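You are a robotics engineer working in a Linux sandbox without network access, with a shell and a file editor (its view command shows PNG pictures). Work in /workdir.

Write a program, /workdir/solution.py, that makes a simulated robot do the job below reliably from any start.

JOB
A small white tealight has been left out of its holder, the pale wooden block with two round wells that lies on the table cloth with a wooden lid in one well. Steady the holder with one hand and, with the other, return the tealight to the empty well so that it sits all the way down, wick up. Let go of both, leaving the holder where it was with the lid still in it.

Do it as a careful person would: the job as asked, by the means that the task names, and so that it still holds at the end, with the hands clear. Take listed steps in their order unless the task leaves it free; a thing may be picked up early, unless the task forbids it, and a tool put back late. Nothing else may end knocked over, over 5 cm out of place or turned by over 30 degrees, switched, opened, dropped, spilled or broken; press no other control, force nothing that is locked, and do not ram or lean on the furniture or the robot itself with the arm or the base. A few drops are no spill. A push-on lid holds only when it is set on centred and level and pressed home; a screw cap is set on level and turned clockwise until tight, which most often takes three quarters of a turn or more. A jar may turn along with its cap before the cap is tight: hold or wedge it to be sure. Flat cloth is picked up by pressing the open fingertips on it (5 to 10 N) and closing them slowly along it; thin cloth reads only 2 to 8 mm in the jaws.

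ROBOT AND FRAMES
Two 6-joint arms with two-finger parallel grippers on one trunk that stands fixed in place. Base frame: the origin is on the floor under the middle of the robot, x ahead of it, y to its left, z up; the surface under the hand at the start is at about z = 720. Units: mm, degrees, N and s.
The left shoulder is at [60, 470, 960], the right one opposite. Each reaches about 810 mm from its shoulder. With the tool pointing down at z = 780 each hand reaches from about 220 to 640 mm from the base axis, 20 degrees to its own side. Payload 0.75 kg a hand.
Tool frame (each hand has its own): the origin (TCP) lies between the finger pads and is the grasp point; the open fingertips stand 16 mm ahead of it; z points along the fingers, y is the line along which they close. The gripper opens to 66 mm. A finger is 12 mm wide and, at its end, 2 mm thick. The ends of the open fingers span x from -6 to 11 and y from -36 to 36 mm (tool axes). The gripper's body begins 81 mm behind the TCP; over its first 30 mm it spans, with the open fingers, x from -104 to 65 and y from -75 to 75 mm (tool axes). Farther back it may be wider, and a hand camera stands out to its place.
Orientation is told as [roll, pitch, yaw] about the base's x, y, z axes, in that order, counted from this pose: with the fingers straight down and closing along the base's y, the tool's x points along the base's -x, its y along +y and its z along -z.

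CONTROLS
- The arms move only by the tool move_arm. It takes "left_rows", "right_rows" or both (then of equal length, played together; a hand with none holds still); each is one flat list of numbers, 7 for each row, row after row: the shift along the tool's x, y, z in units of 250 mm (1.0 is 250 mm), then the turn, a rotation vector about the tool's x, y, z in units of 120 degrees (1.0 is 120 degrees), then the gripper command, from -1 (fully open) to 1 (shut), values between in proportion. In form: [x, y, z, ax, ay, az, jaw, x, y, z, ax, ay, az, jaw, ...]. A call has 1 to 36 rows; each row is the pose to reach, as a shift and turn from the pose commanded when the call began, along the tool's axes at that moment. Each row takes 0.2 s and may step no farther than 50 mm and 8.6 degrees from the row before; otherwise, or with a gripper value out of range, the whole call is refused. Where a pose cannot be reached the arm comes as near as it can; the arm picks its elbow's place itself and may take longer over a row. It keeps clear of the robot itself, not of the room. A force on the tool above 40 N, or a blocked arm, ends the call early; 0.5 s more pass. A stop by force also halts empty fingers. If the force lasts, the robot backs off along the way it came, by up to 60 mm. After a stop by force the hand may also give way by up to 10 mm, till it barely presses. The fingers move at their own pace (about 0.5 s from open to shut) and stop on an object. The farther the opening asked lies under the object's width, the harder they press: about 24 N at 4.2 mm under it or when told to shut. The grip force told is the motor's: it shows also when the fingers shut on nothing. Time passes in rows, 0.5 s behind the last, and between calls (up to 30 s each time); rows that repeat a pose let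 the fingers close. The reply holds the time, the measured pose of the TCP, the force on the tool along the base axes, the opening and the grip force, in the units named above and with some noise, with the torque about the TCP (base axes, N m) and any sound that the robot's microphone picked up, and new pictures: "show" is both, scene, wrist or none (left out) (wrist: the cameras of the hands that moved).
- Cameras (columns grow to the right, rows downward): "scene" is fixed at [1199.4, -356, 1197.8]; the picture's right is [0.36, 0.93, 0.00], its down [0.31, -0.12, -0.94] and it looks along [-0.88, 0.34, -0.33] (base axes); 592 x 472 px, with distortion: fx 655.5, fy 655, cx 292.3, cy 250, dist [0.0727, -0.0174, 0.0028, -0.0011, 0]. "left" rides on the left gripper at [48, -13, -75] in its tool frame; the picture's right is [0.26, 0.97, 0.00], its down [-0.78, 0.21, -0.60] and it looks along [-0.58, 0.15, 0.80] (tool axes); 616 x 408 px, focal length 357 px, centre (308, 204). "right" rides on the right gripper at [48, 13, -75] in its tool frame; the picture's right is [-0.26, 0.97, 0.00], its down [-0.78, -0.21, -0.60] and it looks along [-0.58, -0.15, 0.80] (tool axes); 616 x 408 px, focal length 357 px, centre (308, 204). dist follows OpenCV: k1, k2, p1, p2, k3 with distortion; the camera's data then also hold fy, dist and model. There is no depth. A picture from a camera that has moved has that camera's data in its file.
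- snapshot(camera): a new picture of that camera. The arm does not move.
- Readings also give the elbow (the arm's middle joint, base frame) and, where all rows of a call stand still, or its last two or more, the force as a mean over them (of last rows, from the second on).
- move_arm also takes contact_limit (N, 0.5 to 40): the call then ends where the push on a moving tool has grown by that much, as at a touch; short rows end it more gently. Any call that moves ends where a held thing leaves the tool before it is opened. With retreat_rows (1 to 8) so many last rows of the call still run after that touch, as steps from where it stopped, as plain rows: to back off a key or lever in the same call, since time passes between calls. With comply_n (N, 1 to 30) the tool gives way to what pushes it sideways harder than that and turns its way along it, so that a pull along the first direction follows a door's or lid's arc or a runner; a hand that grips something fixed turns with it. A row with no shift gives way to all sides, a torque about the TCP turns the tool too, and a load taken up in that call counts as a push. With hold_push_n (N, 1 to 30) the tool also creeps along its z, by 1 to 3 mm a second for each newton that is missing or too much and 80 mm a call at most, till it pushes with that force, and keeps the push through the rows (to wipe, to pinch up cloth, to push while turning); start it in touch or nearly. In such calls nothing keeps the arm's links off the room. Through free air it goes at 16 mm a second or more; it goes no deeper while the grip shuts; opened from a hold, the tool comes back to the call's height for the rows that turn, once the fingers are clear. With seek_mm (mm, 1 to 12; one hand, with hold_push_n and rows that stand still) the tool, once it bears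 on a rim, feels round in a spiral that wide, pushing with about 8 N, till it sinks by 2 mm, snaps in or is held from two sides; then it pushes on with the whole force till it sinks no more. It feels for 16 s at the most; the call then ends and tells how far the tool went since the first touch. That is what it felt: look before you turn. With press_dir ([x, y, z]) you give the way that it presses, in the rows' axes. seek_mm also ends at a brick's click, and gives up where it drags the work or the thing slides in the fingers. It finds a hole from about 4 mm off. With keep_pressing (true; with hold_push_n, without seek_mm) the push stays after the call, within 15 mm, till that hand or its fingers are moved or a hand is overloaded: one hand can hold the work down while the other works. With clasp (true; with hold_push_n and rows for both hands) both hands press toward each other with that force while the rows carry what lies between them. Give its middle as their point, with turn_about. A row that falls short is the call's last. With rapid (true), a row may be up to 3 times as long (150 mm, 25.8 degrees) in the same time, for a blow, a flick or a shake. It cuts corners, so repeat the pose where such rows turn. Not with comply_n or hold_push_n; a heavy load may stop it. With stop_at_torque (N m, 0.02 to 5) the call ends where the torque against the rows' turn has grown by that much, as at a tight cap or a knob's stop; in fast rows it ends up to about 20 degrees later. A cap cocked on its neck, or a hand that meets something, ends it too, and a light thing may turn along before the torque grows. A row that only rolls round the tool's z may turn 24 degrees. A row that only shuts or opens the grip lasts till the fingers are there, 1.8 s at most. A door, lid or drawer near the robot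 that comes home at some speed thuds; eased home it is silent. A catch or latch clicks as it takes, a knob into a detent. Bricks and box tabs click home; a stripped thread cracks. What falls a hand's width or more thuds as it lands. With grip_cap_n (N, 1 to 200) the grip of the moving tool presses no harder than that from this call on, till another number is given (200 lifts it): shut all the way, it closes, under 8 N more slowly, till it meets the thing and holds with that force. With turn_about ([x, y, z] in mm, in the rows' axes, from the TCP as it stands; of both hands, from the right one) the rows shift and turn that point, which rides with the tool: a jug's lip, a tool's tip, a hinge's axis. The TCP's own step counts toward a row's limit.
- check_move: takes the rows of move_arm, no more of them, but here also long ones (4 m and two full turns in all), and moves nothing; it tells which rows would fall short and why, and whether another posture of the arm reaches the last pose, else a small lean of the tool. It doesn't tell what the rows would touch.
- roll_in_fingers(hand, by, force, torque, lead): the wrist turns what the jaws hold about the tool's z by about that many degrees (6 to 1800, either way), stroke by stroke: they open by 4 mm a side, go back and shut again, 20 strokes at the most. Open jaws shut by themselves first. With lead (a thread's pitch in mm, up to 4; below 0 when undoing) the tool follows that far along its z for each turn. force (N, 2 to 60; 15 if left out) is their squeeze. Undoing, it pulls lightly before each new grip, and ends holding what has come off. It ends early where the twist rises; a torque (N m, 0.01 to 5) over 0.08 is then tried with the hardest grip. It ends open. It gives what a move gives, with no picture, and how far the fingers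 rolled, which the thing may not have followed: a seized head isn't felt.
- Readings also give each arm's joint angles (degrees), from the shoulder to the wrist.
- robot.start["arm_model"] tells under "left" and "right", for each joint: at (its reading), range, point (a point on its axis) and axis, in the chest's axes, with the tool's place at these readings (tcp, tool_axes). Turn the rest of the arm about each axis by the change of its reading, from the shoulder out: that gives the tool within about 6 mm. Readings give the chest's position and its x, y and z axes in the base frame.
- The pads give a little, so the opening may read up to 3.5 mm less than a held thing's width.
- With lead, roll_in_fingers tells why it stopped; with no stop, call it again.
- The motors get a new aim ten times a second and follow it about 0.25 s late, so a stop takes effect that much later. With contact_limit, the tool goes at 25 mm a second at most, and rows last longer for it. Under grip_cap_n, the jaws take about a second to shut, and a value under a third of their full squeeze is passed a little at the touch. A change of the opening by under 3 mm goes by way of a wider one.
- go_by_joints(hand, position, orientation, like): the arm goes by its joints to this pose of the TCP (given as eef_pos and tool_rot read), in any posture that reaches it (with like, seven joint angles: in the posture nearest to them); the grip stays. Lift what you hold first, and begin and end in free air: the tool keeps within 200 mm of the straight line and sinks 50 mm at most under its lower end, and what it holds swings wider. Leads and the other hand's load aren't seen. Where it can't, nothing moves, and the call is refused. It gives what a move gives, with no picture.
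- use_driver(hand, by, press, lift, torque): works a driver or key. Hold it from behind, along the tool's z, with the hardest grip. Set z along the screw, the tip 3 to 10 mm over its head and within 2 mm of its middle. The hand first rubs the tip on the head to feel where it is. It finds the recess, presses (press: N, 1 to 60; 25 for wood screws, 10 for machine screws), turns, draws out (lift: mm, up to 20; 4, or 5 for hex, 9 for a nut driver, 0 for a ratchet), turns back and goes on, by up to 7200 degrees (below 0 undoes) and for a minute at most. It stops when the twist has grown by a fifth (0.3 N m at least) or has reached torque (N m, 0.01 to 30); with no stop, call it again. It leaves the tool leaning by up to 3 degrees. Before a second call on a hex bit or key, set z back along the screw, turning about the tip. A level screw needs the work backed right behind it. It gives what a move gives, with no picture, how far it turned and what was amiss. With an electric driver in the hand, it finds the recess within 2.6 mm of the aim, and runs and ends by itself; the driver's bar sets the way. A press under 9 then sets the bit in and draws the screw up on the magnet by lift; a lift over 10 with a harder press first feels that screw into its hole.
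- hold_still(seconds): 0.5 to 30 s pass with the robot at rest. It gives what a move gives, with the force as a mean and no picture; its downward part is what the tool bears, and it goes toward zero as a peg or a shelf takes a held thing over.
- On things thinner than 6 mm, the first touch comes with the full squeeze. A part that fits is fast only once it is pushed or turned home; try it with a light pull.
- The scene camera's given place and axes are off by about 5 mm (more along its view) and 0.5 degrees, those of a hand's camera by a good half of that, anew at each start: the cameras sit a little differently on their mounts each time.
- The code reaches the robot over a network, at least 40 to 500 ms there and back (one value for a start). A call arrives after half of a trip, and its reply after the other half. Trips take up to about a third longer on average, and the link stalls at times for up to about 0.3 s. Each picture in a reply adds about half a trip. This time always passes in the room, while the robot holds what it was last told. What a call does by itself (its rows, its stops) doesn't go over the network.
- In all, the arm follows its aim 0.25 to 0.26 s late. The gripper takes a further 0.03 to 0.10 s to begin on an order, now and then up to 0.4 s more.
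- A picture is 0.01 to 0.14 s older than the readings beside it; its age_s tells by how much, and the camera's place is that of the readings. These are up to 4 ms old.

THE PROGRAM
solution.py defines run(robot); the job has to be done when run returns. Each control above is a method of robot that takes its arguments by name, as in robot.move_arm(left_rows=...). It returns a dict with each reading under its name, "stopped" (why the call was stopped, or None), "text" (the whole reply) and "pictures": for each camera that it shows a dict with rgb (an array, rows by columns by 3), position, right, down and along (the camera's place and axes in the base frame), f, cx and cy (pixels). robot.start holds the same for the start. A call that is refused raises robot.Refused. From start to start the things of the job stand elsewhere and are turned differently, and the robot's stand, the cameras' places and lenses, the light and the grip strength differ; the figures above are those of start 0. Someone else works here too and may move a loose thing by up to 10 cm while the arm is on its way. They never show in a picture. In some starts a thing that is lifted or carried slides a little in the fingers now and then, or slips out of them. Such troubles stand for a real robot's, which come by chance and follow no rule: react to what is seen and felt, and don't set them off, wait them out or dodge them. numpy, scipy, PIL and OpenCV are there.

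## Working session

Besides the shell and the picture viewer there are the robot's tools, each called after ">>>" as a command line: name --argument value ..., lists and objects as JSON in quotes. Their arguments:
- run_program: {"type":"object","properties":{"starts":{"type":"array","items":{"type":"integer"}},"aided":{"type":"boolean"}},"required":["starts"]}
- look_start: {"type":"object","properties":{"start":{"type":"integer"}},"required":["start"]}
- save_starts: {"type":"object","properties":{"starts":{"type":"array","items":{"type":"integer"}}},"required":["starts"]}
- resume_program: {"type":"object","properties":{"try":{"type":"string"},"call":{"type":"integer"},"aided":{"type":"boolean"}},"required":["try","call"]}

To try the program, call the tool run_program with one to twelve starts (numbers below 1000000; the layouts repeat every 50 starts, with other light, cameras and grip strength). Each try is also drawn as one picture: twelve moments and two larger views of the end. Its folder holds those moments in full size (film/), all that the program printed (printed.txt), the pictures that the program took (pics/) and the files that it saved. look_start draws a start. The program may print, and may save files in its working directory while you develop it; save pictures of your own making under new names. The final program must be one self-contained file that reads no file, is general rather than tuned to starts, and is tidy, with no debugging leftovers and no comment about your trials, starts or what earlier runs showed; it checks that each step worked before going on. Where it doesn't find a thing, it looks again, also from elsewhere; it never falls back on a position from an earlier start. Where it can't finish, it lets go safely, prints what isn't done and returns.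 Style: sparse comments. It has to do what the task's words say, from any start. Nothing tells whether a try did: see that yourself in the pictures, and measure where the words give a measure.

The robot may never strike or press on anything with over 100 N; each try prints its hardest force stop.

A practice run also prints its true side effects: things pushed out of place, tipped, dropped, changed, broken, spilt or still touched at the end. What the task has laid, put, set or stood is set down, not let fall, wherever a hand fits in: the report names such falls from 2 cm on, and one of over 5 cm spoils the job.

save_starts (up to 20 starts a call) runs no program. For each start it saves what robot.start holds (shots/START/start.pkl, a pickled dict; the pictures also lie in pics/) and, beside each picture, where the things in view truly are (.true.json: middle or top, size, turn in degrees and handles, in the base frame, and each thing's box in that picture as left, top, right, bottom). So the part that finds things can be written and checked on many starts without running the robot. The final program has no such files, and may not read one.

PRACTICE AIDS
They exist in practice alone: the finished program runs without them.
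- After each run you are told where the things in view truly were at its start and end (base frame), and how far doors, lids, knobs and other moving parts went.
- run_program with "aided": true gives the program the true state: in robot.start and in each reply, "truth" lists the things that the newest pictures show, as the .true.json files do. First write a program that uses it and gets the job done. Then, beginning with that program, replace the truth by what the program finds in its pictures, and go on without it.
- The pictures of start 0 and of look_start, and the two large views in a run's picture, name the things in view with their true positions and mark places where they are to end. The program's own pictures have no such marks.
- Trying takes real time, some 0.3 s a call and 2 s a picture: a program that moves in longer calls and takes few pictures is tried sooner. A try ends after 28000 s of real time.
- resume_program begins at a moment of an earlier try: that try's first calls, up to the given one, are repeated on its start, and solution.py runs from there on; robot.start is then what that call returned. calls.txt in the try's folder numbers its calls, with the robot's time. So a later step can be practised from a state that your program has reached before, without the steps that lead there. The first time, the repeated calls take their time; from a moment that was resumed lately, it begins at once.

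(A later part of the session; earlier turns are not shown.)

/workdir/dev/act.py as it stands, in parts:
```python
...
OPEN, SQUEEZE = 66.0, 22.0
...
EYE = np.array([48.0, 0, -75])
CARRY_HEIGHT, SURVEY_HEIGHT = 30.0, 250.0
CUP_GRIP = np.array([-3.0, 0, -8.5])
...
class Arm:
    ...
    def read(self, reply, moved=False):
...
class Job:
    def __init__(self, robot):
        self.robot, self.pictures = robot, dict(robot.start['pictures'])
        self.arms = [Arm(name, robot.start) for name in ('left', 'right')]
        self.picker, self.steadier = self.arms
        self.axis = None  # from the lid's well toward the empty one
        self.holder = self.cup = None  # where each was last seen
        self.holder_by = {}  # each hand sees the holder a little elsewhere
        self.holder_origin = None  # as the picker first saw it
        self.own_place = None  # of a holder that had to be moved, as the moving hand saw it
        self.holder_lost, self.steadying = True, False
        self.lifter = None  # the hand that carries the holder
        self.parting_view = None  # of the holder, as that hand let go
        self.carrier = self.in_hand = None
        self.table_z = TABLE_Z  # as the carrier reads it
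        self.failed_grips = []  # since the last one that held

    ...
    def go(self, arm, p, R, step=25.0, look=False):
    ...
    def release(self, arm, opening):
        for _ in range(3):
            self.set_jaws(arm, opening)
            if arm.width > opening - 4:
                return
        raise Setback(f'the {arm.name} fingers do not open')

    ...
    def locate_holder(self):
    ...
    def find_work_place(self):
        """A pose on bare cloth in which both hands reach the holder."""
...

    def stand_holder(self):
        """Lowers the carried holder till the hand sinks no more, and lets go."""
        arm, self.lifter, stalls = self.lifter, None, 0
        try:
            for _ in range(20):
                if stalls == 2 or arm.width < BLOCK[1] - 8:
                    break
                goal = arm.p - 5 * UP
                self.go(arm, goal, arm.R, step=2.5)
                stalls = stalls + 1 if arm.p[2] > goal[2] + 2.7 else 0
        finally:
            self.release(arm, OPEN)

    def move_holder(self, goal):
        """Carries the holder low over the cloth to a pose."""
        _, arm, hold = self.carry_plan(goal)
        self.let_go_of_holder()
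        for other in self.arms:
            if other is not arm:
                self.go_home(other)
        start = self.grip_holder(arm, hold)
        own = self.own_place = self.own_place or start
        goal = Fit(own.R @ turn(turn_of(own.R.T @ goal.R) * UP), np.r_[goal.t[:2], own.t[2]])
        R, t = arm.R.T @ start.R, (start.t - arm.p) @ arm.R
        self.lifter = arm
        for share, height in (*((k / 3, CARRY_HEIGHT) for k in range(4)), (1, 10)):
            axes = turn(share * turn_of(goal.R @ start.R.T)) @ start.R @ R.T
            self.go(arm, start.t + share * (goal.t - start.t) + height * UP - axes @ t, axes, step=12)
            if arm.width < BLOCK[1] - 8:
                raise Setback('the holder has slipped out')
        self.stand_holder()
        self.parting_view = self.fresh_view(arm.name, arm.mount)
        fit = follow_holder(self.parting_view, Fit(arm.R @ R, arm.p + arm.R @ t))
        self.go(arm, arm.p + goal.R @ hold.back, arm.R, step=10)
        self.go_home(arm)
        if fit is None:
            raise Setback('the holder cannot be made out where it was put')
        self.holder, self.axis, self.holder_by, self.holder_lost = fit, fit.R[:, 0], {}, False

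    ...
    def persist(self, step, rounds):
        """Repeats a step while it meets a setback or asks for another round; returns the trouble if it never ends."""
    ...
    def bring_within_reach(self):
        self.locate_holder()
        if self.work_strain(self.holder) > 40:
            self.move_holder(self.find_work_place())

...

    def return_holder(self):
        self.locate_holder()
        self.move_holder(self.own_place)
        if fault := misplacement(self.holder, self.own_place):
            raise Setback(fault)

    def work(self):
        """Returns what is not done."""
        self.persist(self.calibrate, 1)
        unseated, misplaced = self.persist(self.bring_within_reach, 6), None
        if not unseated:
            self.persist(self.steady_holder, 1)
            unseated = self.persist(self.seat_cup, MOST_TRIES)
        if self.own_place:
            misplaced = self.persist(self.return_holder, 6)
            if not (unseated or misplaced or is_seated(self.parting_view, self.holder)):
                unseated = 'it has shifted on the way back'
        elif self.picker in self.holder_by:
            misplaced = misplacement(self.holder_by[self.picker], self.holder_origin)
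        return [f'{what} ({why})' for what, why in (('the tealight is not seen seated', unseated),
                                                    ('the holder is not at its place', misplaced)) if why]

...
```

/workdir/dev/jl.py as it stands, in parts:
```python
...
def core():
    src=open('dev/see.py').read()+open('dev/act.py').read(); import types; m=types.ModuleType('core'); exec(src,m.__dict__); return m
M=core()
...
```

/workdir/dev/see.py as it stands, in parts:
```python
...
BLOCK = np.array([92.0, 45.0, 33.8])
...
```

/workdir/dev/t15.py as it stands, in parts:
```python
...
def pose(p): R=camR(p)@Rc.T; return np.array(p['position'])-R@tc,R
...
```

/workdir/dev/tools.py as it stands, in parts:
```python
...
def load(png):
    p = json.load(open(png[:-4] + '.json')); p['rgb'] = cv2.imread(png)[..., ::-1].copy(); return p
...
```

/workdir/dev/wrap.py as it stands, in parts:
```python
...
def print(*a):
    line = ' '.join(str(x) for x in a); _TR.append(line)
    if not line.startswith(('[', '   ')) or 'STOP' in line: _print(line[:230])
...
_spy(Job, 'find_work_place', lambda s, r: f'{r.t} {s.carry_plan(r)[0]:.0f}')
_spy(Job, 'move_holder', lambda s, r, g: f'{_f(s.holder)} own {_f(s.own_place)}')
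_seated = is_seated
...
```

>>> run_program --starts '[137,187,537,587,637,687,787,837,887]' --aided true

```text
start 137: the program ran to its end; ended at 407 s after 203 calls; force stops 6, the hardest at 40 N; side effects: none; picture: runs/031_start137/film.png
truly, at the start (base frame, mm): wooden holder block middle [226.0, -297.0, 736.0], turned -135.0 degrees; tealight middle [279.0, -115.0, 728.0], turned 14.0 degrees; block top [241.0, -282.0, 735.0], turned -135.0 degrees; round wooden lid middle [211.0, -312.0, 740.0], turned -135.0 degrees; sanding block middle [368.0, -509.0, 735.0], turned -60.0 degrees; felt waxing block middle [516.0, -262.0, 735.0], turned -143.0 degrees; beeswax block middle [262.0, -587.0, 732.0], turned -123.0 degrees
truly, at the end (base frame, mm): wooden holder block middle [228.0, -295.0, 736.0], turned -135.0 degrees; tealight middle [243.0, -280.0, 743.0], turned -6.0 degrees; block top [243.0, -280.0, 735.0], turned -135.0 degrees; round wooden lid middle [213.0, -311.0, 740.0], turned -135.0 degrees; sanding block middle [368.0, -509.0, 735.0], turned -60.0 degrees; felt waxing block middle [516.0, -262.0, 735.0], turned -143.0 degrees; beeswax block middle [262.0, -587.0, 732.0], turned -123.0 degrees
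truly, parts that move: inspection lamp switch slides from 0 (shut) to 2 (open) mm: -0 at the start, -0 to -0 on the way, -0 at the end
   STOP 96 stopped in row 5 (right hand): the force on the tool passed its limit at 40 N (the readings are from after the stop); the commanded pose is now the measured one
Looking again: the right hand was stopped: stopped in row 5 (right hand): the force on the tool passed its limit at 40 N (the readings are from after the stop); the commanded pose is now the measured one
   STOP 117 stopped in row 4 (right hand): the force on the tool passed its limit at 40 N (the readings are from after the stop); the commanded pose is now the measured one
Looking again: the right hand was stopped: stopped in row 4 (right hand): the force on the tool passed its limit at 40 N (the readings are from after the stop); the commanded pose is now the measured one
   STOP 138 stopped in row 3 (right hand): the force on the tool passed its limit at 40 N (the readings are from after the stop); the commanded pose is now the measured one
Looking again: the right hand was stopped: stopped in row 3 (right hand): the force on the tool passed its limit at 40 N (the readings are from after the stop); the commanded pose is now the measured one
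   STOP 159 stopped in row 4 (right hand): the force on the tool passed its limit at 40 N (the readings are from after the stop); the commanded pose is now the measured one
Looking again: the right hand was stopped: stopped in row 4 (right hand): the force on the tool passed its limit at 40 N (the readings are from after the stop); the commanded pose is now the measured one
   STOP 179 stopped in row 5 (right hand): the force on the tool passed its limit at 40 N (the readings are from after the stop); the commanded pose is now the measured one
Looking again: the right hand was stopped: stopped in row 5 (right hand): the force on the tool passed its limit at 40 N (the readings are from after the stop); the commanded pose is now the measured one
   STOP 199 stopped in row 5 (right hand): the force on the tool passed its limit at 40 N (the readings are from after the stop); the commanded pose is now the measured one
Looking again: the right hand was stopped: stopped in row 5 (right hand): the force on the tool passed its limit at 40 N (the readings are from after the stop); the commanded pose is now the measured one
Not done: the holder is not at its place (the right hand was stopped: stopped in row 5 (right hand): the force on the tool passed its limit at 40 N (the readings are from after the stop); the commanded pose is now the measured one

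start 187: the program ran to its end; ended at 438 s after 192 calls; force stops 6, the hardest at 40 N; side effects: none; picture: runs/031_start187/film.png
truly, at the start (base frame, mm): wooden holder block middle [226.0, -297.0, 736.0], turned -135.0 degrees; tealight middle [279.0, -115.0, 728.0], turned 14.0 degrees; block top [241.0, -282.0, 735.0], turned -135.0 degrees; round wooden lid middle [211.0, -312.0, 740.0], turned -135.0 degrees; sanding block middle [368.0, -509.0, 735.0], turned -60.0 degrees; beeswax block middle [262.0, -587.0, 732.0], turned -123.0 degrees; felt waxing block middle [516.0, -262.0, 735.0], turned -143.0 degrees
truly, at the end (base frame, mm): wooden holder block middle [231.0, -293.0, 736.0], turned -135.0 degrees; tealight middle [246.0, -279.0, 743.0], turned -7.0 degrees; block top [246.0, -278.0, 735.0], turned -135.0 degrees; round wooden lid middle [216.0, -309.0, 740.0], turned -136.0 degrees; sanding block middle [368.0, -509.0, 735.0], turned -60.0 degrees; beeswax block middle [262.0, -587.0, 732.0], turned -123.0 degrees; felt waxing block middle [516.0, -262.0, 735.0], turned -143.0 degrees
   STOP 83 stopped in row 4 (right hand): the force on the tool passed its limit at 40 N (the readings are from after the stop); the commanded pose is now the measured one
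Looking again: the right hand was stopped: stopped in row 4 (right hand): the force on the tool passed its limit at 40 N (the readings are from after the stop); the commanded pose is now the measured one
   STOP 104 stopped in row 5 (right hand): the force on the tool passed its limit at 40 N (the readings are from after the stop); the commanded pose is now the measured one
Looking again: the right hand was stopped: stopped in row 5 (right hand): the force on the tool passed its limit at 40 N (the readings are from after the stop); the commanded pose is now the measured one
   STOP 125 stopped in row 4 (right hand): the force on the tool passed its limit at 40 N (the readings are from after the stop); the commanded pose is now the measured one
Looking again: the right hand was stopped: stopped in row 4 (right hand): the force on the tool passed its limit at 40 N (the readings are from after the stop); the commanded pose is now the measured one
   STOP 146 stopped in row 5 (right hand): the force on the tool passed its limit at 40 N (the readings are from after the stop); the commanded pose is now the measured one
Looking again: the right hand was stopped: stopped in row 5 (right hand): the force on the tool passed its limit at 40 N (the readings are from after the stop); the commanded pose is now the measured one
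   STOP 167 stopped in row 4 (right hand): the force on the tool passed its limit at 40 N (the readings are from after the stop); the commanded pose is now the measured one
Looking again: the right hand was stopped: stopped in row 4 (right hand): the force on the tool passed its limit at 40 N (the readings are from after the stop); the commanded pose is now the measured one
   STOP 188 stopped in row 4 (right hand): the force on the tool passed its limit at 40 N (the readings are from after the stop); the commanded pose is now the measured one
Looking again: the right hand was stopped: stopped in row 4 (right hand): the force on the tool passed its limit at 40 N (the readings are from after the stop); the commanded pose is now the measured one
Not done: the holder is not at its place (the right hand was stopped: stopped in row 4 (right hand): the force on the tool passed its limit at 40 N (the readings are from after the stop); the commanded pose is now the measured one

start 537: the program ran to its end; ended at 475 s after 205 calls; force stops 6, the hardest at 40 N; side effects: none; picture: runs/031_start537/film.png
truly, at the start (base frame, mm): wooden holder block middle [226.0, -297.0, 736.0], turned -135.0 degrees; tealight middle [279.0, -115.0, 728.0], turned 14.0 degrees; block top [241.0, -282.0, 735.0], turned -135.0 degrees; sanding block middle [368.0, -509.0, 735.0], turned -60.0 degrees; beeswax block middle [262.0, -587.0, 732.0], turned -123.0 degrees; round wooden lid middle [211.0, -312.0, 740.0], turned -135.0 degrees; felt waxing block middle [516.0, -262.0, 735.0], turned -143.0 degrees
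truly, at the end (base frame, mm): wooden holder block middle [229.0, -294.0, 736.0], turned -135.0 degrees; tealight middle [244.0, -280.0, 743.0], turned -4.0 degrees; block top [244.0, -279.0, 735.0], turned -135.0 degrees; sanding block middle [368.0, -509.0, 735.0], turned -60.0 degrees; beeswax block middle [262.0, -587.0, 732.0], turned -123.0 degrees; round wooden lid middle [213.0, -310.0, 740.0], turned -137.0 degrees; felt waxing block middle [516.0, -262.0, 735.0], turned -143.0 degrees
fingers
   STOP 96 stopped in row 4 (right hand): the force on the tool passed its limit at 40 N (the readings are from after the stop); the commanded pose is now the measured one
Looking again: the right hand was stopped: stopped in row 4 (right hand): the force on the tool passed its limit at 40 N (the readings are from after the stop); the commanded pose is now the measured one
   STOP 117 stopped in row 2 (right hand): the force on the tool passed its limit at 40 N (the readings are from after the stop); the commanded pose is now the measured one
Looking again: the right hand was stopped: stopped in row 2 (right hand): the force on the tool passed its limit at 40 N (the readings are from after the stop); the commanded pose is now the measured one
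   STOP 138 stopped in row 4 (right hand): the force on the tool passed its limit at 40 N (the readings are from after the stop); the commanded pose is now the measured one
Looking again: the right hand was stopped: stopped in row 4 (right hand): the force on the tool passed its limit at 40 N (the readings are from after the stop); the commanded pose is now the measured one
   STOP 159 stopped in row 4 (right hand): the force on the tool passed its limit at 40 N (the readings are from after the stop); the commanded pose is now the measured one
Looking again: the right hand was stopped: stopped in row 4 (right hand): the force on the tool passed its limit at 40 N (the readings are from after the stop); the commanded pose is now the measured one
   STOP 180 stopped in row 4 (right hand): the force on the tool passed its limit at 40 N (the readings are from after the stop); the commanded pose is now the measured one
Looking again: the right hand was stopped: stopped in row 4 (right hand): the force on the tool passed its limit at 40 N (the readings are from after the stop); the commanded pose is now the measured one
   STOP 201 stopped in row 3 (right hand): the force on the tool passed its limit at 40 N (the readings are from after the stop); the commanded pose is now the measured one
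Looking again: the right hand was stopped: stopped in row 3 (right hand): the force on the tool passed its limit at 40 N (the readings are from after the stop); the commanded pose is now the measured one
Not done: the holder is not at its place (the right hand was stopped: stopped in row 3 (right hand): the force on the tool passed its limit at 40 N (the readings are from after the stop); the commanded pose is now the measured one

start 587: the program ran to its end; ended at 467 s after 215 calls; force stops 6, the hardest at 40 N; side effects: none; picture: runs/031_start587/film.png
truly, at the start (base frame, mm): wooden holder block middle [226.0, -297.0, 736.0], turned -135.0 degrees; tealight middle [279.0, -115.0, 728.0], turned 14.0 degrees; block top [242.0, -282.0, 735.0], turned -135.0 degrees; sanding block middle [368.0, -509.0, 735.0], turned -60.0 degrees; beeswax block middle [262.0, -587.0, 732.0], turned -123.0 degrees; round wooden lid middle [211.0, -312.0, 740.0], turned -135.0 degrees; felt waxing block middle [516.0, -262.0, 735.0], turned -143.0 degrees; small carton middle [222.0, -826.0, 775.0], turned -132.0 degrees
truly, at the end (base frame, mm): wooden holder block middle [227.0, -294.0, 736.0], turned -135.0 degrees; tealight middle [243.0, -279.0, 743.0], turned -2.0 degrees; block top [243.0, -279.0, 735.0], turned -135.0 degrees; sanding block middle [368.0, -509.0, 735.0], turned -60.0 degrees; beeswax block middle [262.0, -587.0, 732.0], turned -123.0 degrees; round wooden lid middle [212.0, -309.0, 740.0], turned -135.0 degrees; felt waxing block middle [516.0, -262.0, 735.0], turned -143.0 degrees; small carton middle [222.0, -826.0, 775.0], turned -132.0 degrees
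   STOP 81 stopped in row 3 (right hand): the force on the tool passed its limit at 40 N (the readings are from after the stop); the commanded pose is now the measured one
Looking again: the right hand was stopped: stopped in row 3 (right hand): the force on the tool passed its limit at 40 N (the readings are from after the stop); the commanded pose is now the measured one
   STOP 107 stopped in row 3 (right hand): the force on the tool passed its limit at 40 N (the readings are from after the stop); the commanded pose is now the measured one
Looking again: the right hand was stopped: stopped in row 3 (right hand): the force on the tool passed its limit at 40 N (the readings are from after the stop); the commanded pose is now the measured one
   STOP 133 stopped in row 3 (right hand): the force on the tool passed its limit at 40 N (the readings are from after the stop); the commanded pose is now the measured one
Looking again: the right hand was stopped: stopped in row 3 (right hand): the force on the tool passed its limit at 40 N (the readings are from after the stop); the commanded pose is now the measured one
   STOP 159 stopped in row 4 (right hand): the force on the tool passed its limit at 40 N (the readings are from after the stop); the commanded pose is now the measured one
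Looking again: the right hand was stopped: stopped in row 4 (right hand): the force on the tool passed its limit at 40 N (the readings are from after the stop); the commanded pose is now the measured one
   STOP 185 stopped in row 3 (right hand): the force on the tool passed its limit at 40 N (the readings are from after the stop); the commanded pose is now the measured one
Looking again: the right hand was stopped: stopped in row 3 (right hand): the force on the tool passed its limit at 40 N (the readings are from after the stop); the commanded pose is now the measured one
   STOP 211 stopped in row 4 (right hand): the force on the tool passed its limit at 40 N (the readings are from after the stop); the commanded pose is now the measured one
Looking again: the right hand was stopped: stopped in row 4 (right hand): the force on the tool passed its limit at 40 N (the readings are from after the stop); the commanded pose is now the measured one
Not done: the holder is not at its place (the right hand was stopped: stopped in row 4 (right hand): the force on the tool passed its limit at 40 N (the readings are from after the stop); the commanded pose is now the measured one

start 637: the program ran to its end; ended at 363 s after 185 calls; force stops 6, the hardest at 40 N; side effects: none; picture: runs/031_start637/film.png
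truly, at the start (base frame, mm): wooden holder block middle [226.0, -297.0, 736.0], turned -135.0 degrees; tealight middle [279.0, -115.0, 728.0], turned 14.0 degrees; block top [241.0, -282.0, 735.0], turned -135.0 degrees; sanding block middle [368.0, -509.0, 735.0], turned -60.0 degrees; beeswax block middle [262.0, -587.0, 732.0], turned -123.0 degrees; round wooden lid middle [211.0, -312.0, 740.0], turned -135.0 degrees; felt waxing block middle [516.0, -262.0, 735.0], turned -143.0 degrees; inspection lamp middle [694.0, -467.0, 948.0], turned -105.0 degrees
truly, at the end (base frame, mm): wooden holder block middle [228.0, -295.0, 736.0], turned -135.0 degrees; tealight middle [244.0, -280.0, 743.0], turned -2.0 degrees; block top [244.0, -280.0, 735.0], turned -135.0 degrees; sanding block middle [368.0, -509.0, 735.0], turned -60.0 degrees; beeswax block middle [262.0, -587.0, 732.0], turned -123.0 degrees; round wooden lid middle [213.0, -310.0, 740.0], turned -136.0 degrees; felt waxing block middle [516.0, -262.0, 735.0], turned -143.0 degrees; small carton middle [222.0, -826.0, 775.0], turned -132.0 degrees; inspection lamp middle [694.0, -467.0, 948.0], turned -105.0 degrees
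truly, parts that move: inspection lamp switch slides from 0 (shut) to 2 (open) mm: -0 at the start, -0 to -0 on the way, -0 at the end
 was put
   STOP 76 stopped in row 4 (right hand): the force on the tool passed its limit at 40 N (the readings are from after the stop); the commanded pose is now the measured one
Looking again: the right hand was stopped: stopped in row 4 (right hand): the force on the tool passed its limit at 40 N (the readings are from after the stop); the commanded pose is now the measured one
   STOP 97 stopped in row 4 (right hand): the force on the tool passed its limit at 40 N (the readings are from after the stop); the commanded pose is now the measured one
Looking again: the right hand was stopped: stopped in row 4 (right hand): the force on the tool passed its limit at 40 N (the readings are from after the stop); the commanded pose is now the measured one
   STOP 118 stopped in row 4 (right hand): the force on the tool passed its limit at 40 N (the readings are from after the stop); the commanded pose is now the measured one
Looking again: the right hand was stopped: stopped in row 4 (right hand): the force on the tool passed its limit at 40 N (the readings are from after the stop); the commanded pose is now the measured one
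   STOP 139 stopped in row 4 (right hand): the force on the tool passed its limit at 40 N (the readings are from after the stop); the commanded pose is now the measured one
Looking again: the right hand was stopped: stopped in row 4 (right hand): the force on the tool passed its limit at 40 N (the readings are from after the stop); the commanded pose is now the measured one
   STOP 160 stopped in row 4 (right hand): the force on the tool passed its limit at 40 N (the readings are from after the stop); the commanded pose is now the measured one
Looking again: the right hand was stopped: stopped in row 4 (right hand): the force on the tool passed its limit at 40 N (the readings are from after the stop); the commanded pose is now the measured one
   STOP 181 stopped in row 4 (right hand): the force on the tool passed its limit at 40 N (the readings are from after the stop); the commanded pose is now the measured one
Looking again: the right hand was stopped: stopped in row 4 (right hand): the force on the tool passed its limit at 40 N (the readings are from after the stop); the commanded pose is now the measured one
Not done: the holder is not at its place (the right hand was stopped: stopped in row 4 (right hand): the force on the tool passed its limit at 40 N (the readings are from after the stop); the commanded pose is now the measured one

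start 687: the program ran to its end; ended at 365 s after 180 calls; force stops 6, the hardest at 42 N; side effects: none; picture: runs/031_start687/film.png
truly, at the start (base frame, mm): wooden holder block middle [226.0, -297.0, 736.0], turned -135.0 degrees; tealight middle [279.0, -115.0, 728.0], turned 14.0 degrees; block top [241.0, -282.0, 735.0], turned -135.0 degrees; round wooden lid middle [211.0, -312.0, 740.0], turned -135.0 degrees; sanding block middle [368.0, -509.0, 735.0], turned -60.0 degrees; felt waxing block middle [516.0, -262.0, 735.0], turned -143.0 degrees; beeswax block middle [262.0, -587.0, 732.0], turned -123.0 degrees
truly, at the end (base frame, mm): wooden holder block middle [229.0, -294.0, 736.0], turned -135.0 degrees; tealight middle [244.0, -279.0, 743.0], turned -2.0 degrees; block top [244.0, -279.0, 735.0], turned -135.0 degrees; round wooden lid middle [214.0, -309.0, 740.0], turned -135.0 degrees; sanding block middle [368.0, -509.0, 735.0], turned -60.0 degrees; beeswax block middle [262.0, -587.0, 732.0], turned -123.0 degrees; felt waxing block middle [516.0, -262.0, 735.0], turned -143.0 degrees
truly, parts that move: inspection lamp switch slides from 0 (shut) to 2 (open) mm: -0 at the start, -0 to -0 on the way, -0 at the end
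   STOP 74 stopped in row 5 (right hand): the force on the tool passed its limit at 40 N (the readings are from after the stop); the commanded pose is now the measured one
Looking again: the right hand was stopped: stopped in row 5 (right hand): the force on the tool passed its limit at 40 N (the readings are from after the stop); the commanded pose is now the measured one
   STOP 94 stopped in row 5 (right hand): the force on the tool passed its limit at 40 N (the readings are from after the stop); the commanded pose is now the measured one
Looking again: the right hand was stopped: stopped in row 5 (right hand): the force on the tool passed its limit at 40 N (the readings are from after the stop); the commanded pose is now the measured one
   STOP 114 stopped in row 5 (right hand): the force on the tool passed its limit at 40 N (the readings are from after the stop); the commanded pose is now the measured one
Looking again: the right hand was stopped: stopped in row 5 (right hand): the force on the tool passed its limit at 40 N (the readings are from after the stop); the commanded pose is now the measured one
   STOP 135 stopped in row 4 (right hand): the force on the tool passed its limit at 42 N (the readings are from after the stop); the commanded pose is now the measured one
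Looking again: the right hand was stopped: stopped in row 4 (right hand): the force on the tool passed its limit at 42 N (the readings are from after the stop); the commanded pose is now the measured one
   STOP 155 stopped in row 5 (right hand): the force on the tool passed its limit at 40 N (the readings are from after the stop); the commanded pose is now the measured one
Looking again: the right hand was stopped: stopped in row 5 (right hand): the force on the tool passed its limit at 40 N (the readings are from after the stop); the commanded pose is now the measured one
   STOP 176 stopped in row 3 (right hand): the force on the tool passed its limit at 40 N (the readings are from after the stop); the commanded pose is now the measured one
Looking again: the right hand was stopped: stopped in row 3 (right hand): the force on the tool passed its limit at 40 N (the readings are from after the stop); the commanded pose is now the measured one
Not done: the holder is not at its place (the right hand was stopped: stopped in row 3 (right hand): the force on the tool passed its limit at 40 N (the readings are from after the stop); the commanded pose is now the measured one

start 787: the program ran to its end; ended at 390 s after 187 calls; force stops 5, the hardest at 40 N; side effects: none; picture: runs/031_start787/film.png
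truly, at the start (base frame, mm): wooden holder block middle [226.0, -297.0, 736.0], turned -135.0 degrees; tealight middle [279.0, -115.0, 728.0], turned 14.0 degrees; block top [241.0, -282.0, 735.0], turned -135.0 degrees; sanding block middle [368.0, -509.0, 735.0], turned -60.0 degrees; round wooden lid middle [211.0, -312.0, 740.0], turned -135.0 degrees; felt waxing block middle [516.0, -262.0, 735.0], turned -143.0 degrees; beeswax block middle [262.0, -587.0, 732.0], turned -123.0 degrees; inspection lamp middle [694.0, -467.0, 948.0], turned -105.0 degrees
truly, at the end (base frame, mm): wooden holder block middle [228.0, -293.0, 736.0], turned -135.0 degrees; tealight middle [243.0, -277.0, 743.0], turned -3.0 degrees; block top [243.0, -278.0, 735.0], turned -135.0 degrees; sanding block middle [368.0, -509.0, 735.0], turned -60.0 degrees; round wooden lid middle [212.0, -308.0, 740.0], turned -129.0 degrees; felt waxing block middle [516.0, -262.0, 735.0], turned -143.0 degrees; inspection lamp middle [694.0, -467.0, 948.0], turned -105.0 degrees
truly, parts that move: inspection lamp switch slides from 0 (shut) to 2 (open) mm: -0 at the start, -0 to -0 on the way, -0 at the end
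   STOP 61 stopped in row 11 (right hand): the held thing left the tool; the commanded pose is now the measured one
Looking again: the right hand was stopped: stopped in row 11 (right hand): the held thing left the tool; the commanded pose is now the measured one
   STOP 82 stopped in row 4 (right hand): the force on the tool passed its limit at 40 N (the readings are from after the stop); the commanded pose is now the measured one
Looking again: the right hand was stopped: stopped in row 4 (right hand): the force on the tool passed its limit at 40 N (the readings are from after the stop); the commanded pose is now the measured one
   STOP 108 stopped in row 4 (right hand): the force on the tool passed its limit at 40 N (the readings are from after the stop); the commanded pose is now the measured one
Looking again: the right hand was stopped: stopped in row 4 (right hand): the force on the tool passed its limit at 40 N (the readings are from after the stop); the commanded pose is now the measured one
   STOP 134 stopped in row 3 (right hand): the force on the tool passed its limit at 40 N (the readings are from after the stop); the commanded pose is now the measured one
Looking again: the right hand was stopped: stopped in row 3 (right hand): the force on the tool passed its limit at 40 N (the readings are from after the stop); the commanded pose is now the measured one
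   STOP 160 stopped in row 4 (right hand): the force on the tool passed its limit at 40 N (the readings are from after the stop); the commanded pose is now the measured one
Looking again: the right hand was stopped: stopped in row 4 (right hand): the force on the tool passed its limit at 40 N (the readings are from after the stop); the commanded pose is now the measured one
   STOP 183 stopped in row 4 (right hand): the force on the tool passed its limit at 40 N (the readings are from after the stop); the commanded pose is now the measured one
Looking again: the right hand was stopped: stopped in row 4 (right hand): the force on the tool passed its limit at 40 N (the readings are from after the stop); the commanded pose is now the measured one
Not done: the holder is not at its place (the right hand was stopped: stopped in row 4 (right hand): the force on the tool passed its limit at 40 N (the readings are from after the stop); the commanded pose is now the measured one

start 837: the program ran to its end; ended at 435 s after 186 calls; force stops 5, the hardest at 46 N; side effects: none; picture: runs/031_start837/film.png
truly, at the start (base frame, mm): wooden holder block middle [226.0, -297.0, 736.0], turned -135.0 degrees; tealight middle [279.0, -115.0, 728.0], turned 14.0 degrees; block top [241.0, -282.0, 735.0], turned -135.0 degrees; round wooden lid middle [211.0, -312.0, 740.0], turned -135.0 degrees; sanding block middle [368.0, -509.0, 735.0], turned -60.0 degrees; beeswax block middle [262.0, -587.0, 732.0], turned -123.0 degrees; felt waxing block middle [516.0, -262.0, 735.0], turned -143.0 degrees
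truly, at the end (base frame, mm): wooden holder block middle [228.0, -292.0, 736.0], turned -135.0 degrees; tealight middle [243.0, -277.0, 743.0], turned -35.0 degrees; block top [243.0, -277.0, 735.0], turned -135.0 degrees; round wooden lid middle [213.0, -307.0, 740.0], turned -133.0 degrees; sanding block middle [368.0, -509.0, 735.0], turned -60.0 degrees; beeswax block middle [262.0, -587.0, 732.0], turned -123.0 degrees; felt waxing block middle [516.0, -262.0, 735.0], turned -143.0 degrees
truly, parts that move: inspection lamp switch slides from 0 (shut) to 2 (open) mm: -0 at the start, -0 to -0 on the way, -0 at the end
Looking again: the tealight is no longer where it was
   STOP 69 stopped in row 11 (right hand): the held thing left the tool; the commanded pose is now the measured one
Looking again: the right hand was stopped: stopped in row 11 (right hand): the held thing left the tool; the commanded pose is now the measured one
   STOP 90 stopped in row 4 (right hand): the force on the tool passed its limit at 40 N (the readings are from after the stop); the commanded pose is now the measured one
Looking again: the right hand was stopped: stopped in row 4 (right hand): the force on the tool passed its limit at 40 N (the readings are from after the stop); the commanded pose is now the measured one
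   STOP 116 stopped in row 5 (right hand): the force on the tool passed its limit at 46 N (the readings are from after the stop); the commanded pose is now the measured one
Looking again: the right hand was stopped: stopped in row 5 (right hand): the force on the tool passed its limit at 46 N (the readings are from after the stop); the commanded pose is now the measured one
   STOP 137 stopped in row 4 (right hand): the force on the tool passed its limit at 40 N (the readings are from after the stop); the commanded pose is now the measured one
Looking again: the right hand was stopped: stopped in row 4 (right hand): the force on the tool passed its limit at 40 N (the readings are from after the stop); the commanded pose is now the measured one
   STOP 157 stopped in row 5 (right hand): the force on the tool passed its limit at 40 N (the readings are from after the stop); the commanded pose is now the measured one
Looking again: the right hand was stopped: stopped in row 5 (right hand): the force on the tool passed its limit at 40 N (the readings are from after the stop); the commanded pose is now the measured one
   STOP 182 stopped in row 5 (right hand): the force on the tool passed its limit at 40 N (the readings are from after the stop); the commanded pose is now the measured one
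Looking again: the right hand was stopped: stopped in row 5 (right hand): the force on the tool passed its limit at 40 N (the readings are from after the stop); the commanded pose is now the measured one
Not done: the holder is not at its place (the right hand was stopped: stopped in row 5 (right hand): the force on the tool passed its limit at 40 N (the readings are from after the stop); the commanded pose is now the measured one

start 887: the program ran to its end; ended at 379 s after 190 calls; force stops 6, the hardest at 40 N; side effects: none; picture: runs/031_start887/film.png
truly, at the start (base frame, mm): wooden holder block middle [226.0, -297.0, 736.0], turned -135.0 degrees; tealight middle [279.0, -115.0, 728.0], turned 14.0 degrees; block top [241.0, -282.0, 735.0], turned -135.0 degrees; round wooden lid middle [211.0, -312.0, 740.0], turned -135.0 degrees; sanding block middle [368.0, -509.0, 735.0], turned -60.0 degrees; felt waxing block middle [516.0, -262.0, 735.0], turned -143.0 degrees; beeswax block middle [262.0, -587.0, 732.0], turned -123.0 degrees
truly, at the end (base frame, mm): wooden holder block middle [229.0, -293.0, 736.0], turned -135.0 degrees; tealight middle [244.0, -278.0, 743.0], turned -4.0 degrees; block top [244.0, -278.0, 735.0], turned -135.0 degrees; round wooden lid middle [213.0, -308.0, 740.0], turned -134.0 degrees; sanding block middle [368.0, -509.0, 735.0], turned -60.0 degrees; beeswax block middle [262.0, -587.0, 732.0], turned -123.0 degrees; felt waxing block middle [516.0, -262.0, 735.0], turned -143.0 degrees
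- done)
   STOP 81 stopped in row 3 (right hand): the force on the tool passed its limit at 40 N (the readings are from after the stop); the commanded pose is now the measured one
Looking again: the right hand was stopped: stopped in row 3 (right hand): the force on the tool passed its limit at 40 N (the readings are from after the stop); the commanded pose is now the measured one
   STOP 102 stopped in row 4 (right hand): the force on the tool passed its limit at 40 N (the readings are from after the stop); the commanded pose is now the measured one
Looking again: the right hand was stopped: stopped in row 4 (right hand): the force on the tool passed its limit at 40 N (the readings are from after the stop); the commanded pose is now the measured one
   STOP 123 stopped in row 3 (right hand): the force on the tool passed its limit at 40 N (the readings are from after the stop); the commanded pose is now the measured one
Looking again: the right hand was stopped: stopped in row 3 (right hand): the force on the tool passed its limit at 40 N (the readings are from after the stop); the commanded pose is now the measured one
   STOP 144 stopped in row 3 (right hand): the force on the tool passed its limit at 40 N (the readings are from after the stop); the commanded pose is now the measured one
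Looking again: the right hand was stopped: stopped in row 3 (right hand): the force on the tool passed its limit at 40 N (the readings are from after the stop); the commanded pose is now the measured one
   STOP 165 stopped in row 3 (right hand): the force on the tool passed its limit at 40 N (the readings are from after the stop); the commanded pose is now the measured one
Looking again: the right hand was stopped: stopped in row 3 (right hand): the force on the tool passed its limit at 40 N (the readings are from after the stop); the commanded pose is now the measured one
   STOP 186 stopped in row 4 (right hand): the force on the tool passed its limit at 40 N (the readings are from after the stop); the commanded pose is now the measured one
Looking again: the right hand was stopped: stopped in row 4 (right hand): the force on the tool passed its limit at 40 N (the readings are from after the stop); the commanded pose is now the measured one
Not done: the holder is not at its place (the right hand was stopped: stopped in row 4 (right hand): the force on the tool passed its limit at 40 N (the readings are from after the stop); the commanded pose is now the measured one
```

```bash
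cd /workdir && cat > dev/t22.py <<'E'
import pickle,sys,numpy as np
np.set_printoptions(precision=1,suppress=True,linewidth=200)
run,a,b=sys.argv[1],int(sys.argv[2]),int(sys.argv[3])
st,log=pickle.load(open(f'runs/{run}/log.pkl','rb')); z=None
for n,(fn,kw,r) in enumerate(log,1):
    if a<=n<=b and 'right_eef_pos' in r:
        p=np.array(r['right_eef_pos']); h=[(x['centre'],x['tilt']) for x in r.get('truth',[]) if x['name']=='wooden holder block']
        print(n,p,'dz %.1f'%(0 if z is None else p[2]-z),np.array(r['right_tool_rot']),'F',np.array(r['right_contact_force']),'w',r['right_gripper_width'],h,(r['stopped'] or '')[:20]); z=p[2]
E
python3 dev/t22.py 031_start687 7 24; echo; python3 dev/t22.py 031_start687 66 76; echo; python3 dev/t22.py 031_start137 7 30; for s in 137 187 537 587 637 687 787 837 887; do echo == $s; grep -E "Looking" runs/031_start$s/trace.txt | grep -v "force on the tool" | cut -c1-120; done
```

```text
7 [ 244.9 -275.9  742.4] dz 0.0 [ 0.4 14.  47.4] F [-6.7 -7.5  7.8] w 65.9 [([226.0, -297.0, 736.0], 0)] 
8 [ 245.  -275.2  742.5] dz 0.1 [ 0.5 14.  47.3] F [-3.1 -2.4  1.1] w 44.5 [([226.0, -297.0, 737.0], 0)] 
9 [ 244.7 -277.   769.8] dz 27.3 [ 0.7 14.4 47.4] F [  7.6   7.9 -12.1] w 44.3 [([226.0, -299.0, 764.0], 0)] 
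10 [ 299.5 -218.5  774.6] dz 4.8 [ 0.1 13.7 61.6] F [ -8.5 -11.5   2.9] w 44.3 [([287.0, -245.0, 768.0], 0)] 
11 [ 353.4 -165.3  770.5] dz -4.1 [ 0.5 13.9 76.5] F [-11.4 -12.6   3.5] w 44.3 [([347.0, -194.0, 765.0], 0)] 
12 [ 408.8 -113.1  770.8] dz 0.3 [ 0.8 14.2 90.8] F [-10.8 -12.4   4.6] w 44.3 [([409.0, -143.0, 765.0], 1)] 
13 [ 408.5 -111.7  751.9] dz -18.9 [ 0.5 13.9 91.1] F [-1.6 -1.2  4.6] w 44.3 [([409.0, -142.0, 746.0], 0)] 
14 [ 409.2 -110.9  747.8] dz -4.1 [ 0.1 14.  91. ] F [-10.5 -12.9   5. ] w 44.3 [([410.0, -141.0, 742.0], 0)] 
15 [ 409.6 -110.7  742.4] dz -5.4 [ 0.1 13.9 91. ] F [ -8.5 -10.2   5.7] w 44.3 [([410.0, -141.0, 737.0], 0)] 
16 [ 410.  -110.1  742. ] dz -0.4 [-0.1 13.9 91. ] F [-12.2 -13.7  12. ] w 44.3 [([410.0, -140.0, 736.0], 0)] 
17 [ 410.5 -109.5  741.6] dz -0.4 [-0.2 13.8 90.9] F [-13.9 -14.7  17. ] w 44.5 [([411.0, -140.0, 736.0], 0)] 
18 [ 411.3 -108.1  736.5] dz -5.1 [-0.5 13.3 91. ] F [6.6 8.  1.9] w 65.7 [([411.0, -139.0, 736.0], 0)] 
20 [ 409.2 -133.3  828.5] dz 92.0 [ 0.7 14.3 90.8] F [18.  19.4 -3.6] w 65.9 [([411.0, -139.0, 736.0], 0)] 
21 [ 248.1 -382.6 1049.7] dz 221.2 [ 1.3 -0.4  0.4] F [9.7 4.8 1.7] w 65.9 [([411.0, -139.0, 736.0], 0)] 
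22 [ 413.3 -251.9  818. ] dz -231.7 [  0.5 -54.4  89.2] F [-8.7 -3.6  6.7] w 65.9 [([411.0, -139.0, 736.0], 0)] 
23 [ 412.  -216.6  784.6] dz -33.4 [ -3.6 -53.   91.3] F [-10.2  -3.9   8.6] w 65.9 [([411.0, -139.0, 736.0], 0)] 
24 [ 412.  -191.4  760.1] dz -24.5 [ -4.2 -52.9  91.5] F [-9.8 -4.4  8.2] w 65.9 [([411.0, -139.0, 736.0], 0)] 

66 [ 303.  -219.4  776. ] dz 0.0 [-1.1 13.7 61.5] F [10.3 12.6 -9.1] w 44.5 [([291.0, -246.0, 767.0], 4)] 
67 [ 245.7 -275.   775.7] dz -0.3 [ 0.2 14.  46.6] F [ 9.3 10.4 -9.6] w 44.5 [([227.0, -297.0, 766.0], 3)] 
68 [ 245.3 -276.2  757.1] dz -18.6 [-0.3 13.3 47. ] F [1.9 0.7 6. ] w 44.5 [([227.0, -298.0, 747.0], 4)] 
69 [ 246.4 -275.6  751.6] dz -5.5 [-0.5 13.2 46.9] F [-4.1 -5.4  5.5] w 44.5 [([228.0, -297.0, 742.0], 4)] 
70 [ 246.9 -275.   747.8] dz -3.8 [-0.5 13.1 46.9] F [-5.4 -6.   8.3] w 44.5 [([229.0, -296.0, 738.0], 2)] 
71 [ 247.4 -274.6  744.7] dz -3.1 [-0.5 13.  47. ] F [-6.1 -8.1 15.8] w 44.5 [([229.0, -296.0, 737.0], 0)] 
72 [ 247.8 -274.3  741.5] dz -3.2 [-0.5 12.8 46.9] F [-7.9 -6.8 21.4] w 44.5 [([229.0, -296.0, 736.0], 0)] 
73 [ 248.2 -273.6  736.3] dz -5.2 [-0.5 12.7 47. ] F [-7.1 -7.5 23. ] w 44.1 [([229.0, -296.0, 736.0], 0)] 
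74 [ 248.3 -273.4  736.4] dz 0.1 [-0.4 12.7 47.1] F [-0.5 -0.2  2.9] w 44.1 [([230.0, -295.0, 736.0], 0)] stopped in row 5 (ri
75 [ 249.3 -274.2  736.9] dz 0.5 [-0.4 12.7 47.2] F [ 0.2 -0.3  3.2] w 65.9 [([230.0, -295.0, 736.0], 0)] 
76 [ 249.2 -274.2  736.8] dz -0.1 [-0.4 12.7 47.2] F [ 0.6 -1.6  4. ] w 65.9 [([230.0, -295.0, 736.0], 0)] 

7 [ 244.  -275.4  744.1] dz 0.0 [ 0.8 13.7 47.1] F [-6.7 -4.6  8.2] w 65.9 [([226.0, -297.0, 736.0], 0)] 
8 [ 244.3 -275.   744. ] dz -0.1 [ 0.8 13.5 47.1] F [3.7 2.9 3.1] w 44.5 [([226.0, -297.0, 737.0], 0)] 
9 [ 241.7 -277.3  769.7] dz 25.7 [ 0.8 14.5 47.2] F [ -2.4  -1.7 -12.1] w 44.5 [([223.0, -299.0, 763.0], 1)] 
10 [ 300.9 -221.2  778.3] dz 8.6 [ 0.3 12.8 61.1] F [ -9.3 -10.8   2.8] w 44.5 [([289.0, -247.0, 771.0], 1)] 
11 [ 353.  -170.5  771.7] dz -6.6 [ 0.2 13.9 76.3] F [ -8.3 -10.7   2.8] w 44.5 [([347.0, -199.0, 765.0], 1)] 
12 [ 408.9 -121.2  772.4] dz 0.7 [-0.2 13.4 90.5] F [-14.2 -17.2   3.9] w 44.5 [([410.0, -151.0, 765.0], 0)] 
13 [ 409.8 -121.1  753.7] dz -18.7 [-0.4 13.5 90.6] F [-10.1 -13.1   5.2] w 44.5 [([411.0, -151.0, 747.0], 1)] 
14 [ 410.1 -120.3  748.6] dz -5.1 [-0.5 13.4 90.6] F [-6.1 -7.1  5.1] w 44.5 [([411.0, -150.0, 741.0], 1)] 
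15 [ 409.9 -120.2  744.5] dz -4.1 [-0.4 13.4 90.6] F [ -9.4 -10.5   5.1] w 44.5 [([411.0, -150.0, 737.0], 1)] 
16 [ 410.3 -119.8  743.8] dz -0.7 [-0.6 13.4 90.7] F [-6.1 -6.9 11.3] w 44.5 [([411.0, -150.0, 737.0], 1)] 
17 [ 411.2 -119.4  743.2] dz -0.6 [-0.7 13.3 90.7] F [-14.4 -16.   17. ] w 44.5 [([412.0, -149.0, 736.0], 0)] 
18 [ 410.2 -120.3  736.3] dz -6.9 [-0.4 13.5 90.9] F [5.3 6.4 1.8] w 65.9 [([412.0, -149.0, 736.0], 0)] 
20 [ 408.7 -144.5  830.1] dz 93.8 [-0.1 13.7 90.6] F [15.1 15.8 -6.2] w 65.9 [([412.0, -149.0, 736.0], 0)] 
21 [ 314.4 -360.8  971.6] dz 141.5 [0.9 0.2 0.4] F [ 8.5  4.3 -3.5] w 65.9 [([412.0, -149.0, 736.0], 0)] 
22 [ 413.1 -263.5  818.7] dz -152.9 [ -1.7 -54.1  91.5] F [-6.3 -1.8  7. ] w 65.9 [([412.0, -149.0, 736.0], 0)] 
23 [ 410.6 -229.7  784.5] dz -34.2 [ -3.1 -53.2  91.2] F [-10.9  -4.9   8.1] w 65.9 [([412.0, -149.0, 736.0], 0)] 
24 [ 412.2 -201.   759.5] dz -25.0 [ -4.8 -53.   92.4] F [-9.  -5.3  8.2] w 65.9 [([412.0, -149.0, 736.0], 0)] 
25 [ 412.9 -187.1  745.8] dz -13.7 [ -4.3 -53.   92.3] F [-10.6  -5.3   8.2] w 65.9 [([412.0, -149.0, 736.0], 0)] 
26 [ 413.  -187.   745.8] dz 0.0 [ -4.1 -52.9  92.1] F [-3.  -1.9  1.6] w 44.5 [([413.0, -149.0, 737.0], 0)] 
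27 [ 413.1 -186.9  745.8] dz 0.0 [ -4.2 -52.9  92.3] F [-2.1 -0.9 -0.4] w 44.5 [([413.0, -149.0, 737.0], 0)] 
28 [ 413.2 -186.9  745.8] dz 0.0 [ -4.2 -52.9  92.3] F [-2.3  0.7  0.2] w 44.5 [([413.0, -149.0, 737.0], 0)] 
29 [ 413.3 -186.9  745.8] dz 0.0 [ -4.2 -52.9  92.3] F [-0.8  0.7 -0.2] w 44.5 [([413.0, -149.0, 737.0], 0)] 
30 [ 413.3 -186.9  745.8] dz 0.0 [ -4.3 -52.9  92.4] F [-1.4 -0.2  0.7] w 44.5 [([413.0, -149.0, 737.0], 0)] 
== 137
== 187
== 537
Looking again: the tealight sits badly in the fingers
== 587
== 637
Looking again: the holder cannot be made out where it was put
== 687
== 787
Looking again: the right hand was stopped: stopped in row 11 (right hand): the held thing left the tool; the commanded p
== 837
Looking again: the tealight is no longer where it was
Looking again: the right hand was stopped: stopped in row 11 (right hand): the held thing left the tool; the commanded p
== 887
```

```bash
cd /workdir && python3 - <<'E'
import pickle,glob,numpy as np
for run in sorted(glob.glob('runs/031_*')):
    st,log=pickle.load(open(run+'/log.pkl','rb')); out=[]; gz=None
    for n,(fn,kw,r) in enumerate(log[:30],1):
        if 'right_eef_pos' not in r: continue
        h=[x['centre'] for x in r.get('truth',[]) if x['name']=='wooden holder block']
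        if gz is None and r['right_gripper_width']<50: gz=r['right_eef_pos'][2]
        if h and r['right_gripper_width']<50 and h[0][0]>380 and 738<h[0][2]<750: out.append(round(r['right_eef_pos'][2]-(h[0][2]-736)-gz,1))
    print(run,gz,out)
E
python3 dev/t22.py 031_start787 57 70; echo;  python3 dev/t22.py 031_start837 65 72; grep -n -B3 -A6 "sits badly" runs/031_start537/trace.txt | cut -c1-170
```

```text
runs/031_start137 744.0 [-1.3, -0.4]
runs/031_start187 744.6 [0.4, 0.6]
runs/031_start537 744.8 [2.6, 2.5]
runs/031_start587 744.5 [-1.1, -0.7]
runs/031_start637 745.4 [-1.0, -1.0, -0.7]
runs/031_start687 742.5 [-0.6, -0.7]
runs/031_start787 744.6 [1.5, 1.0, 0.9]
runs/031_start837 744.7 [-0.2, -0.7, -0.8]
runs/031_start887 744.5 [2.6, 2.3]
57 [ 414.7 -112.3  762.8] dz 0.0 [-2.2 13.8 90.1] F [-10.  -13.7   5.2] w 66.0 [([416.0, -140.0, 736.0], 0)] 
58 [ 415.4 -110.4  741.4] dz -21.4 [-1.9 14.2 89.7] F [-13.7 -15.1   5.8] w 66.0 [([416.0, -140.0, 736.0], 0)] 
59 [ 416.1 -110.5  742.5] dz 1.1 [-2.  14.4 89.8] F [-10.  -12.    1.4] w 45.0 [([417.0, -140.0, 737.0], 0)] 
60 [ 414.6 -112.8  766.3] dz 23.8 [-1.5 14.7 89.8] F [ 14.5  18.3 -10.3] w 44.6 [([415.0, -143.0, 760.0], 1)] 
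61 [ 360.3 -163.3  775.3] dz 9.0 [-1.6 14.  75.3] F [ -9.9 -10.9  -0.6] w 9.6 [([376.0, -171.0, 736.0], 0)] stopped in row 11 (r
62 [ 361.2 -162.9  775.7] dz 0.4 [-1.6 13.9 75.3] F [-4.1 -3.5  1.4] w 66.0 [([376.0, -171.0, 736.0], 0)] 
63 [ 361.2 -162.9  775.6] dz -0.1 [-1.6 13.9 75.3] F [-2.4 -2.4  1.6] w 66.0 [([376.0, -171.0, 736.0], 0)] 
64 [ 359.6 -164.3  813.8] dz 38.2 [-1.2 14.6 75.3] F [  0.5  -0.7 -10.3] w 66.0 [([376.0, -171.0, 736.0], 0)] 
66 [ 380.5 -169.2  840.6] dz 26.8 [ 0.1 14.  79.3] F [ -1.4  -0.1 -10.2] w 66.0 [([376.0, -171.0, 736.0], 0)] 
67 [ 378.8 -151.   801.7] dz -38.9 [-0.6 13.3 80.6] F [ -9.4 -11.5   4.3] w 66.0 [([376.0, -171.0, 736.0], 0)] 
68 [ 376.9 -145.6  764.4] dz -37.3 [-0.5 13.3 80.6] F [ -9.5 -10.7   5.7] w 66.0 [([376.0, -171.0, 736.0], 0)] 
69 [ 380.2 -141.7  743.5] dz -20.9 [ 0.  13.8 80.2] F [-11.5 -11.6   6.2] w 66.0 [([376.0, -171.0, 736.0], 0)] 
70 [ 380.9 -141.   744.4] dz 0.9 [ 0.3 13.7 80.4] F [-4. -5.  3.] w 44.6 [([376.0, -171.0, 737.0], 0)] 

65 [ 410.4 -112.   763.4] dz 0.0 [-1.6 12.3 91. ] F [-7.9 -9.9  5.2] w 66.0 [([411.0, -139.0, 736.0], 0)] 
66 [ 409.9 -110.2  742.4] dz -21.0 [-1.4 13.6 90.9] F [-10.3 -13.9   6.2] w 66.0 [([411.0, -139.0, 736.0], 0)] 
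67 [ 410.5 -110.6  742.9] dz 0.5 [-1.5 13.8 90.7] F [2.8 3.1 0.3] w 47.9 [([411.0, -139.0, 736.0], 0)] 
68 [ 408.2 -112.8  765.4] dz 22.5 [-0.9 14.4 90.7] F [  9.3   9.2 -10.6] w 44.6 [([409.0, -142.0, 760.0], 1)] 
69 [ 356.8 -162.7  776.6] dz 11.2 [-0.9 13.1 76.3] F [-3.6 -5.4 -0.8] w 8.2 [([361.0, -178.0, 736.0], 0)] stopped in row 11 (r
70 [ 357.  -162.4  776.6] dz 0.0 [-0.9 13.  76.3] F [-5.7 -7.5  1.3] w 66.0 [([361.0, -178.0, 736.0], 0)] 
71 [ 357.1 -162.3  776.7] dz 0.1 [-0.9 13.  76.3] F [-4.5 -6.6  1.9] w 66.0 [([361.0, -178.0, 736.0], 0)] 
72 [ 355.6 -163.6  813.9] dz 37.2 [-0.5 13.8 76.3] F [  0.3  -0.1 -10. ] w 66.0 [([361.0, -178.0, 736.0], 0)] 
94-[43] enter_well False
95-      truth 44 [('woo', [415.0, -137.0, 737.0], 0), ('tea', [415.0, -115.0, 770.0], 7)]
96-[44] go left [ 411.3 -111.9  798.4] miss [-1.1  2.  -3.3] [ 0.8  0.5 -0.1] q5 14
97:Looking again: the tealight sits badly in the fingers
98-      truth 45 [('woo', [415.0, -137.0, 737.0], 0), ('tea', [415.0, -115.0, 771.0], 7)]
99-[45] go left [ 410.2 -109.9  796.5] miss [-0.1  0.4 -0.7] [0.  0.1 0. ] q5 14
100-      truth 46 [('woo', [415.0, -137.0, 737.0], 0), ('tea', [340.0, -78.0, 781.0], 1)]
101-[46] go left [333.5 -67.9 802.1] miss [ 0.6 -2.3  3.1] [-0.7 -0.9 -0.1] q5 -9
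102-      truth 47 [('woo', [415.0, -137.0, 737.0], 0), ('tea', [337.0, -77.0, 738.0], 1)]
103-[47] go left [332.6 -68.6 761.3] miss [-1.1 -0.7  0.5] [ 0.   0.2 -0.2] q5 -12
```

```bash
cd /workdir && python3 - <<'E'
def sub(path, pairs):
    s=open(path).read()
    for a,b in pairs:
        assert s.count(a)==1,(s.count(a),a)
        s=s.replace(a,b)
    open(path,'w').write(s)
s=open('dev/act.py').read()
a=s.index("    def stand_holder(self):"); b=s.index("    def move_holder(self, goal):")
s=s[:a]+'''    def stand_holder(self):
        arm, self.lifter = self.lifter, None
        try:
            for height in (4, -1.5):
                if arm.width > BLOCK[1] - 8:
                    self.go(arm, np.r_[arm.p[:2], self.landing_z + height], arm.R, step=5)
        finally:
            self.release(arm, OPEN)

'''+s[b:]
open('dev/act.py','w').write(s)
sub('dev/act.py',[
("CARRY_HEIGHT, SURVEY_HEIGHT = 30.0, 250.0","LOW_CARRY, HIGH_CARRY, SURVEY_HEIGHT = 16.0, 30.0, 250.0  # the high carry clears a tealight"),
("    def move_holder(self, goal):\n        \"\"\"Carries the holder low over the cloth to a pose.\"\"\"","    def move_holder(self, goal, height):\n        \"\"\"Carries the holder to a pose, at that height over the cloth.\"\"\""),
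("""        self.lifter = arm
        for share, height in (*((k / 3, CARRY_HEIGHT) for k in range(4)), (1, 10)):
""","""        self.lifter, self.landing_z = arm, (goal.t - goal.R @ R.T @ t)[2]
        for share in (0, 0, 1 / 3, 2 / 3, 1):
"""),
("""        self.lifter = None  # the hand that carries the holder
""","""        self.lifter = self.landing_z = None  # the hand that carries the holder, and its height when that stands
"""),
("self.move_holder(self.find_work_place())","self.move_holder(self.find_work_place(), HIGH_CARRY)"),
("""    def return_holder(self):
        self.locate_holder()
        self.move_holder(self.own_place)""","""    def return_holder(self, height):
        self.locate_holder()
        self.move_holder(self.own_place, height)"""),
("self.persist(self.return_holder, 6)","self.persist(partial(self.return_holder, HIGH_CARRY if unseated else LOW_CARRY), 6)"),
])
sub('dev/wrap.py',[("'move_holder', lambda s, r, g:","'move_holder', lambda s, r, *g:")])
E
cat dev/see.py dev/act.py dev/wrap.py > solution.py && python3 -c "import solution"
```

```text
(no output)
```

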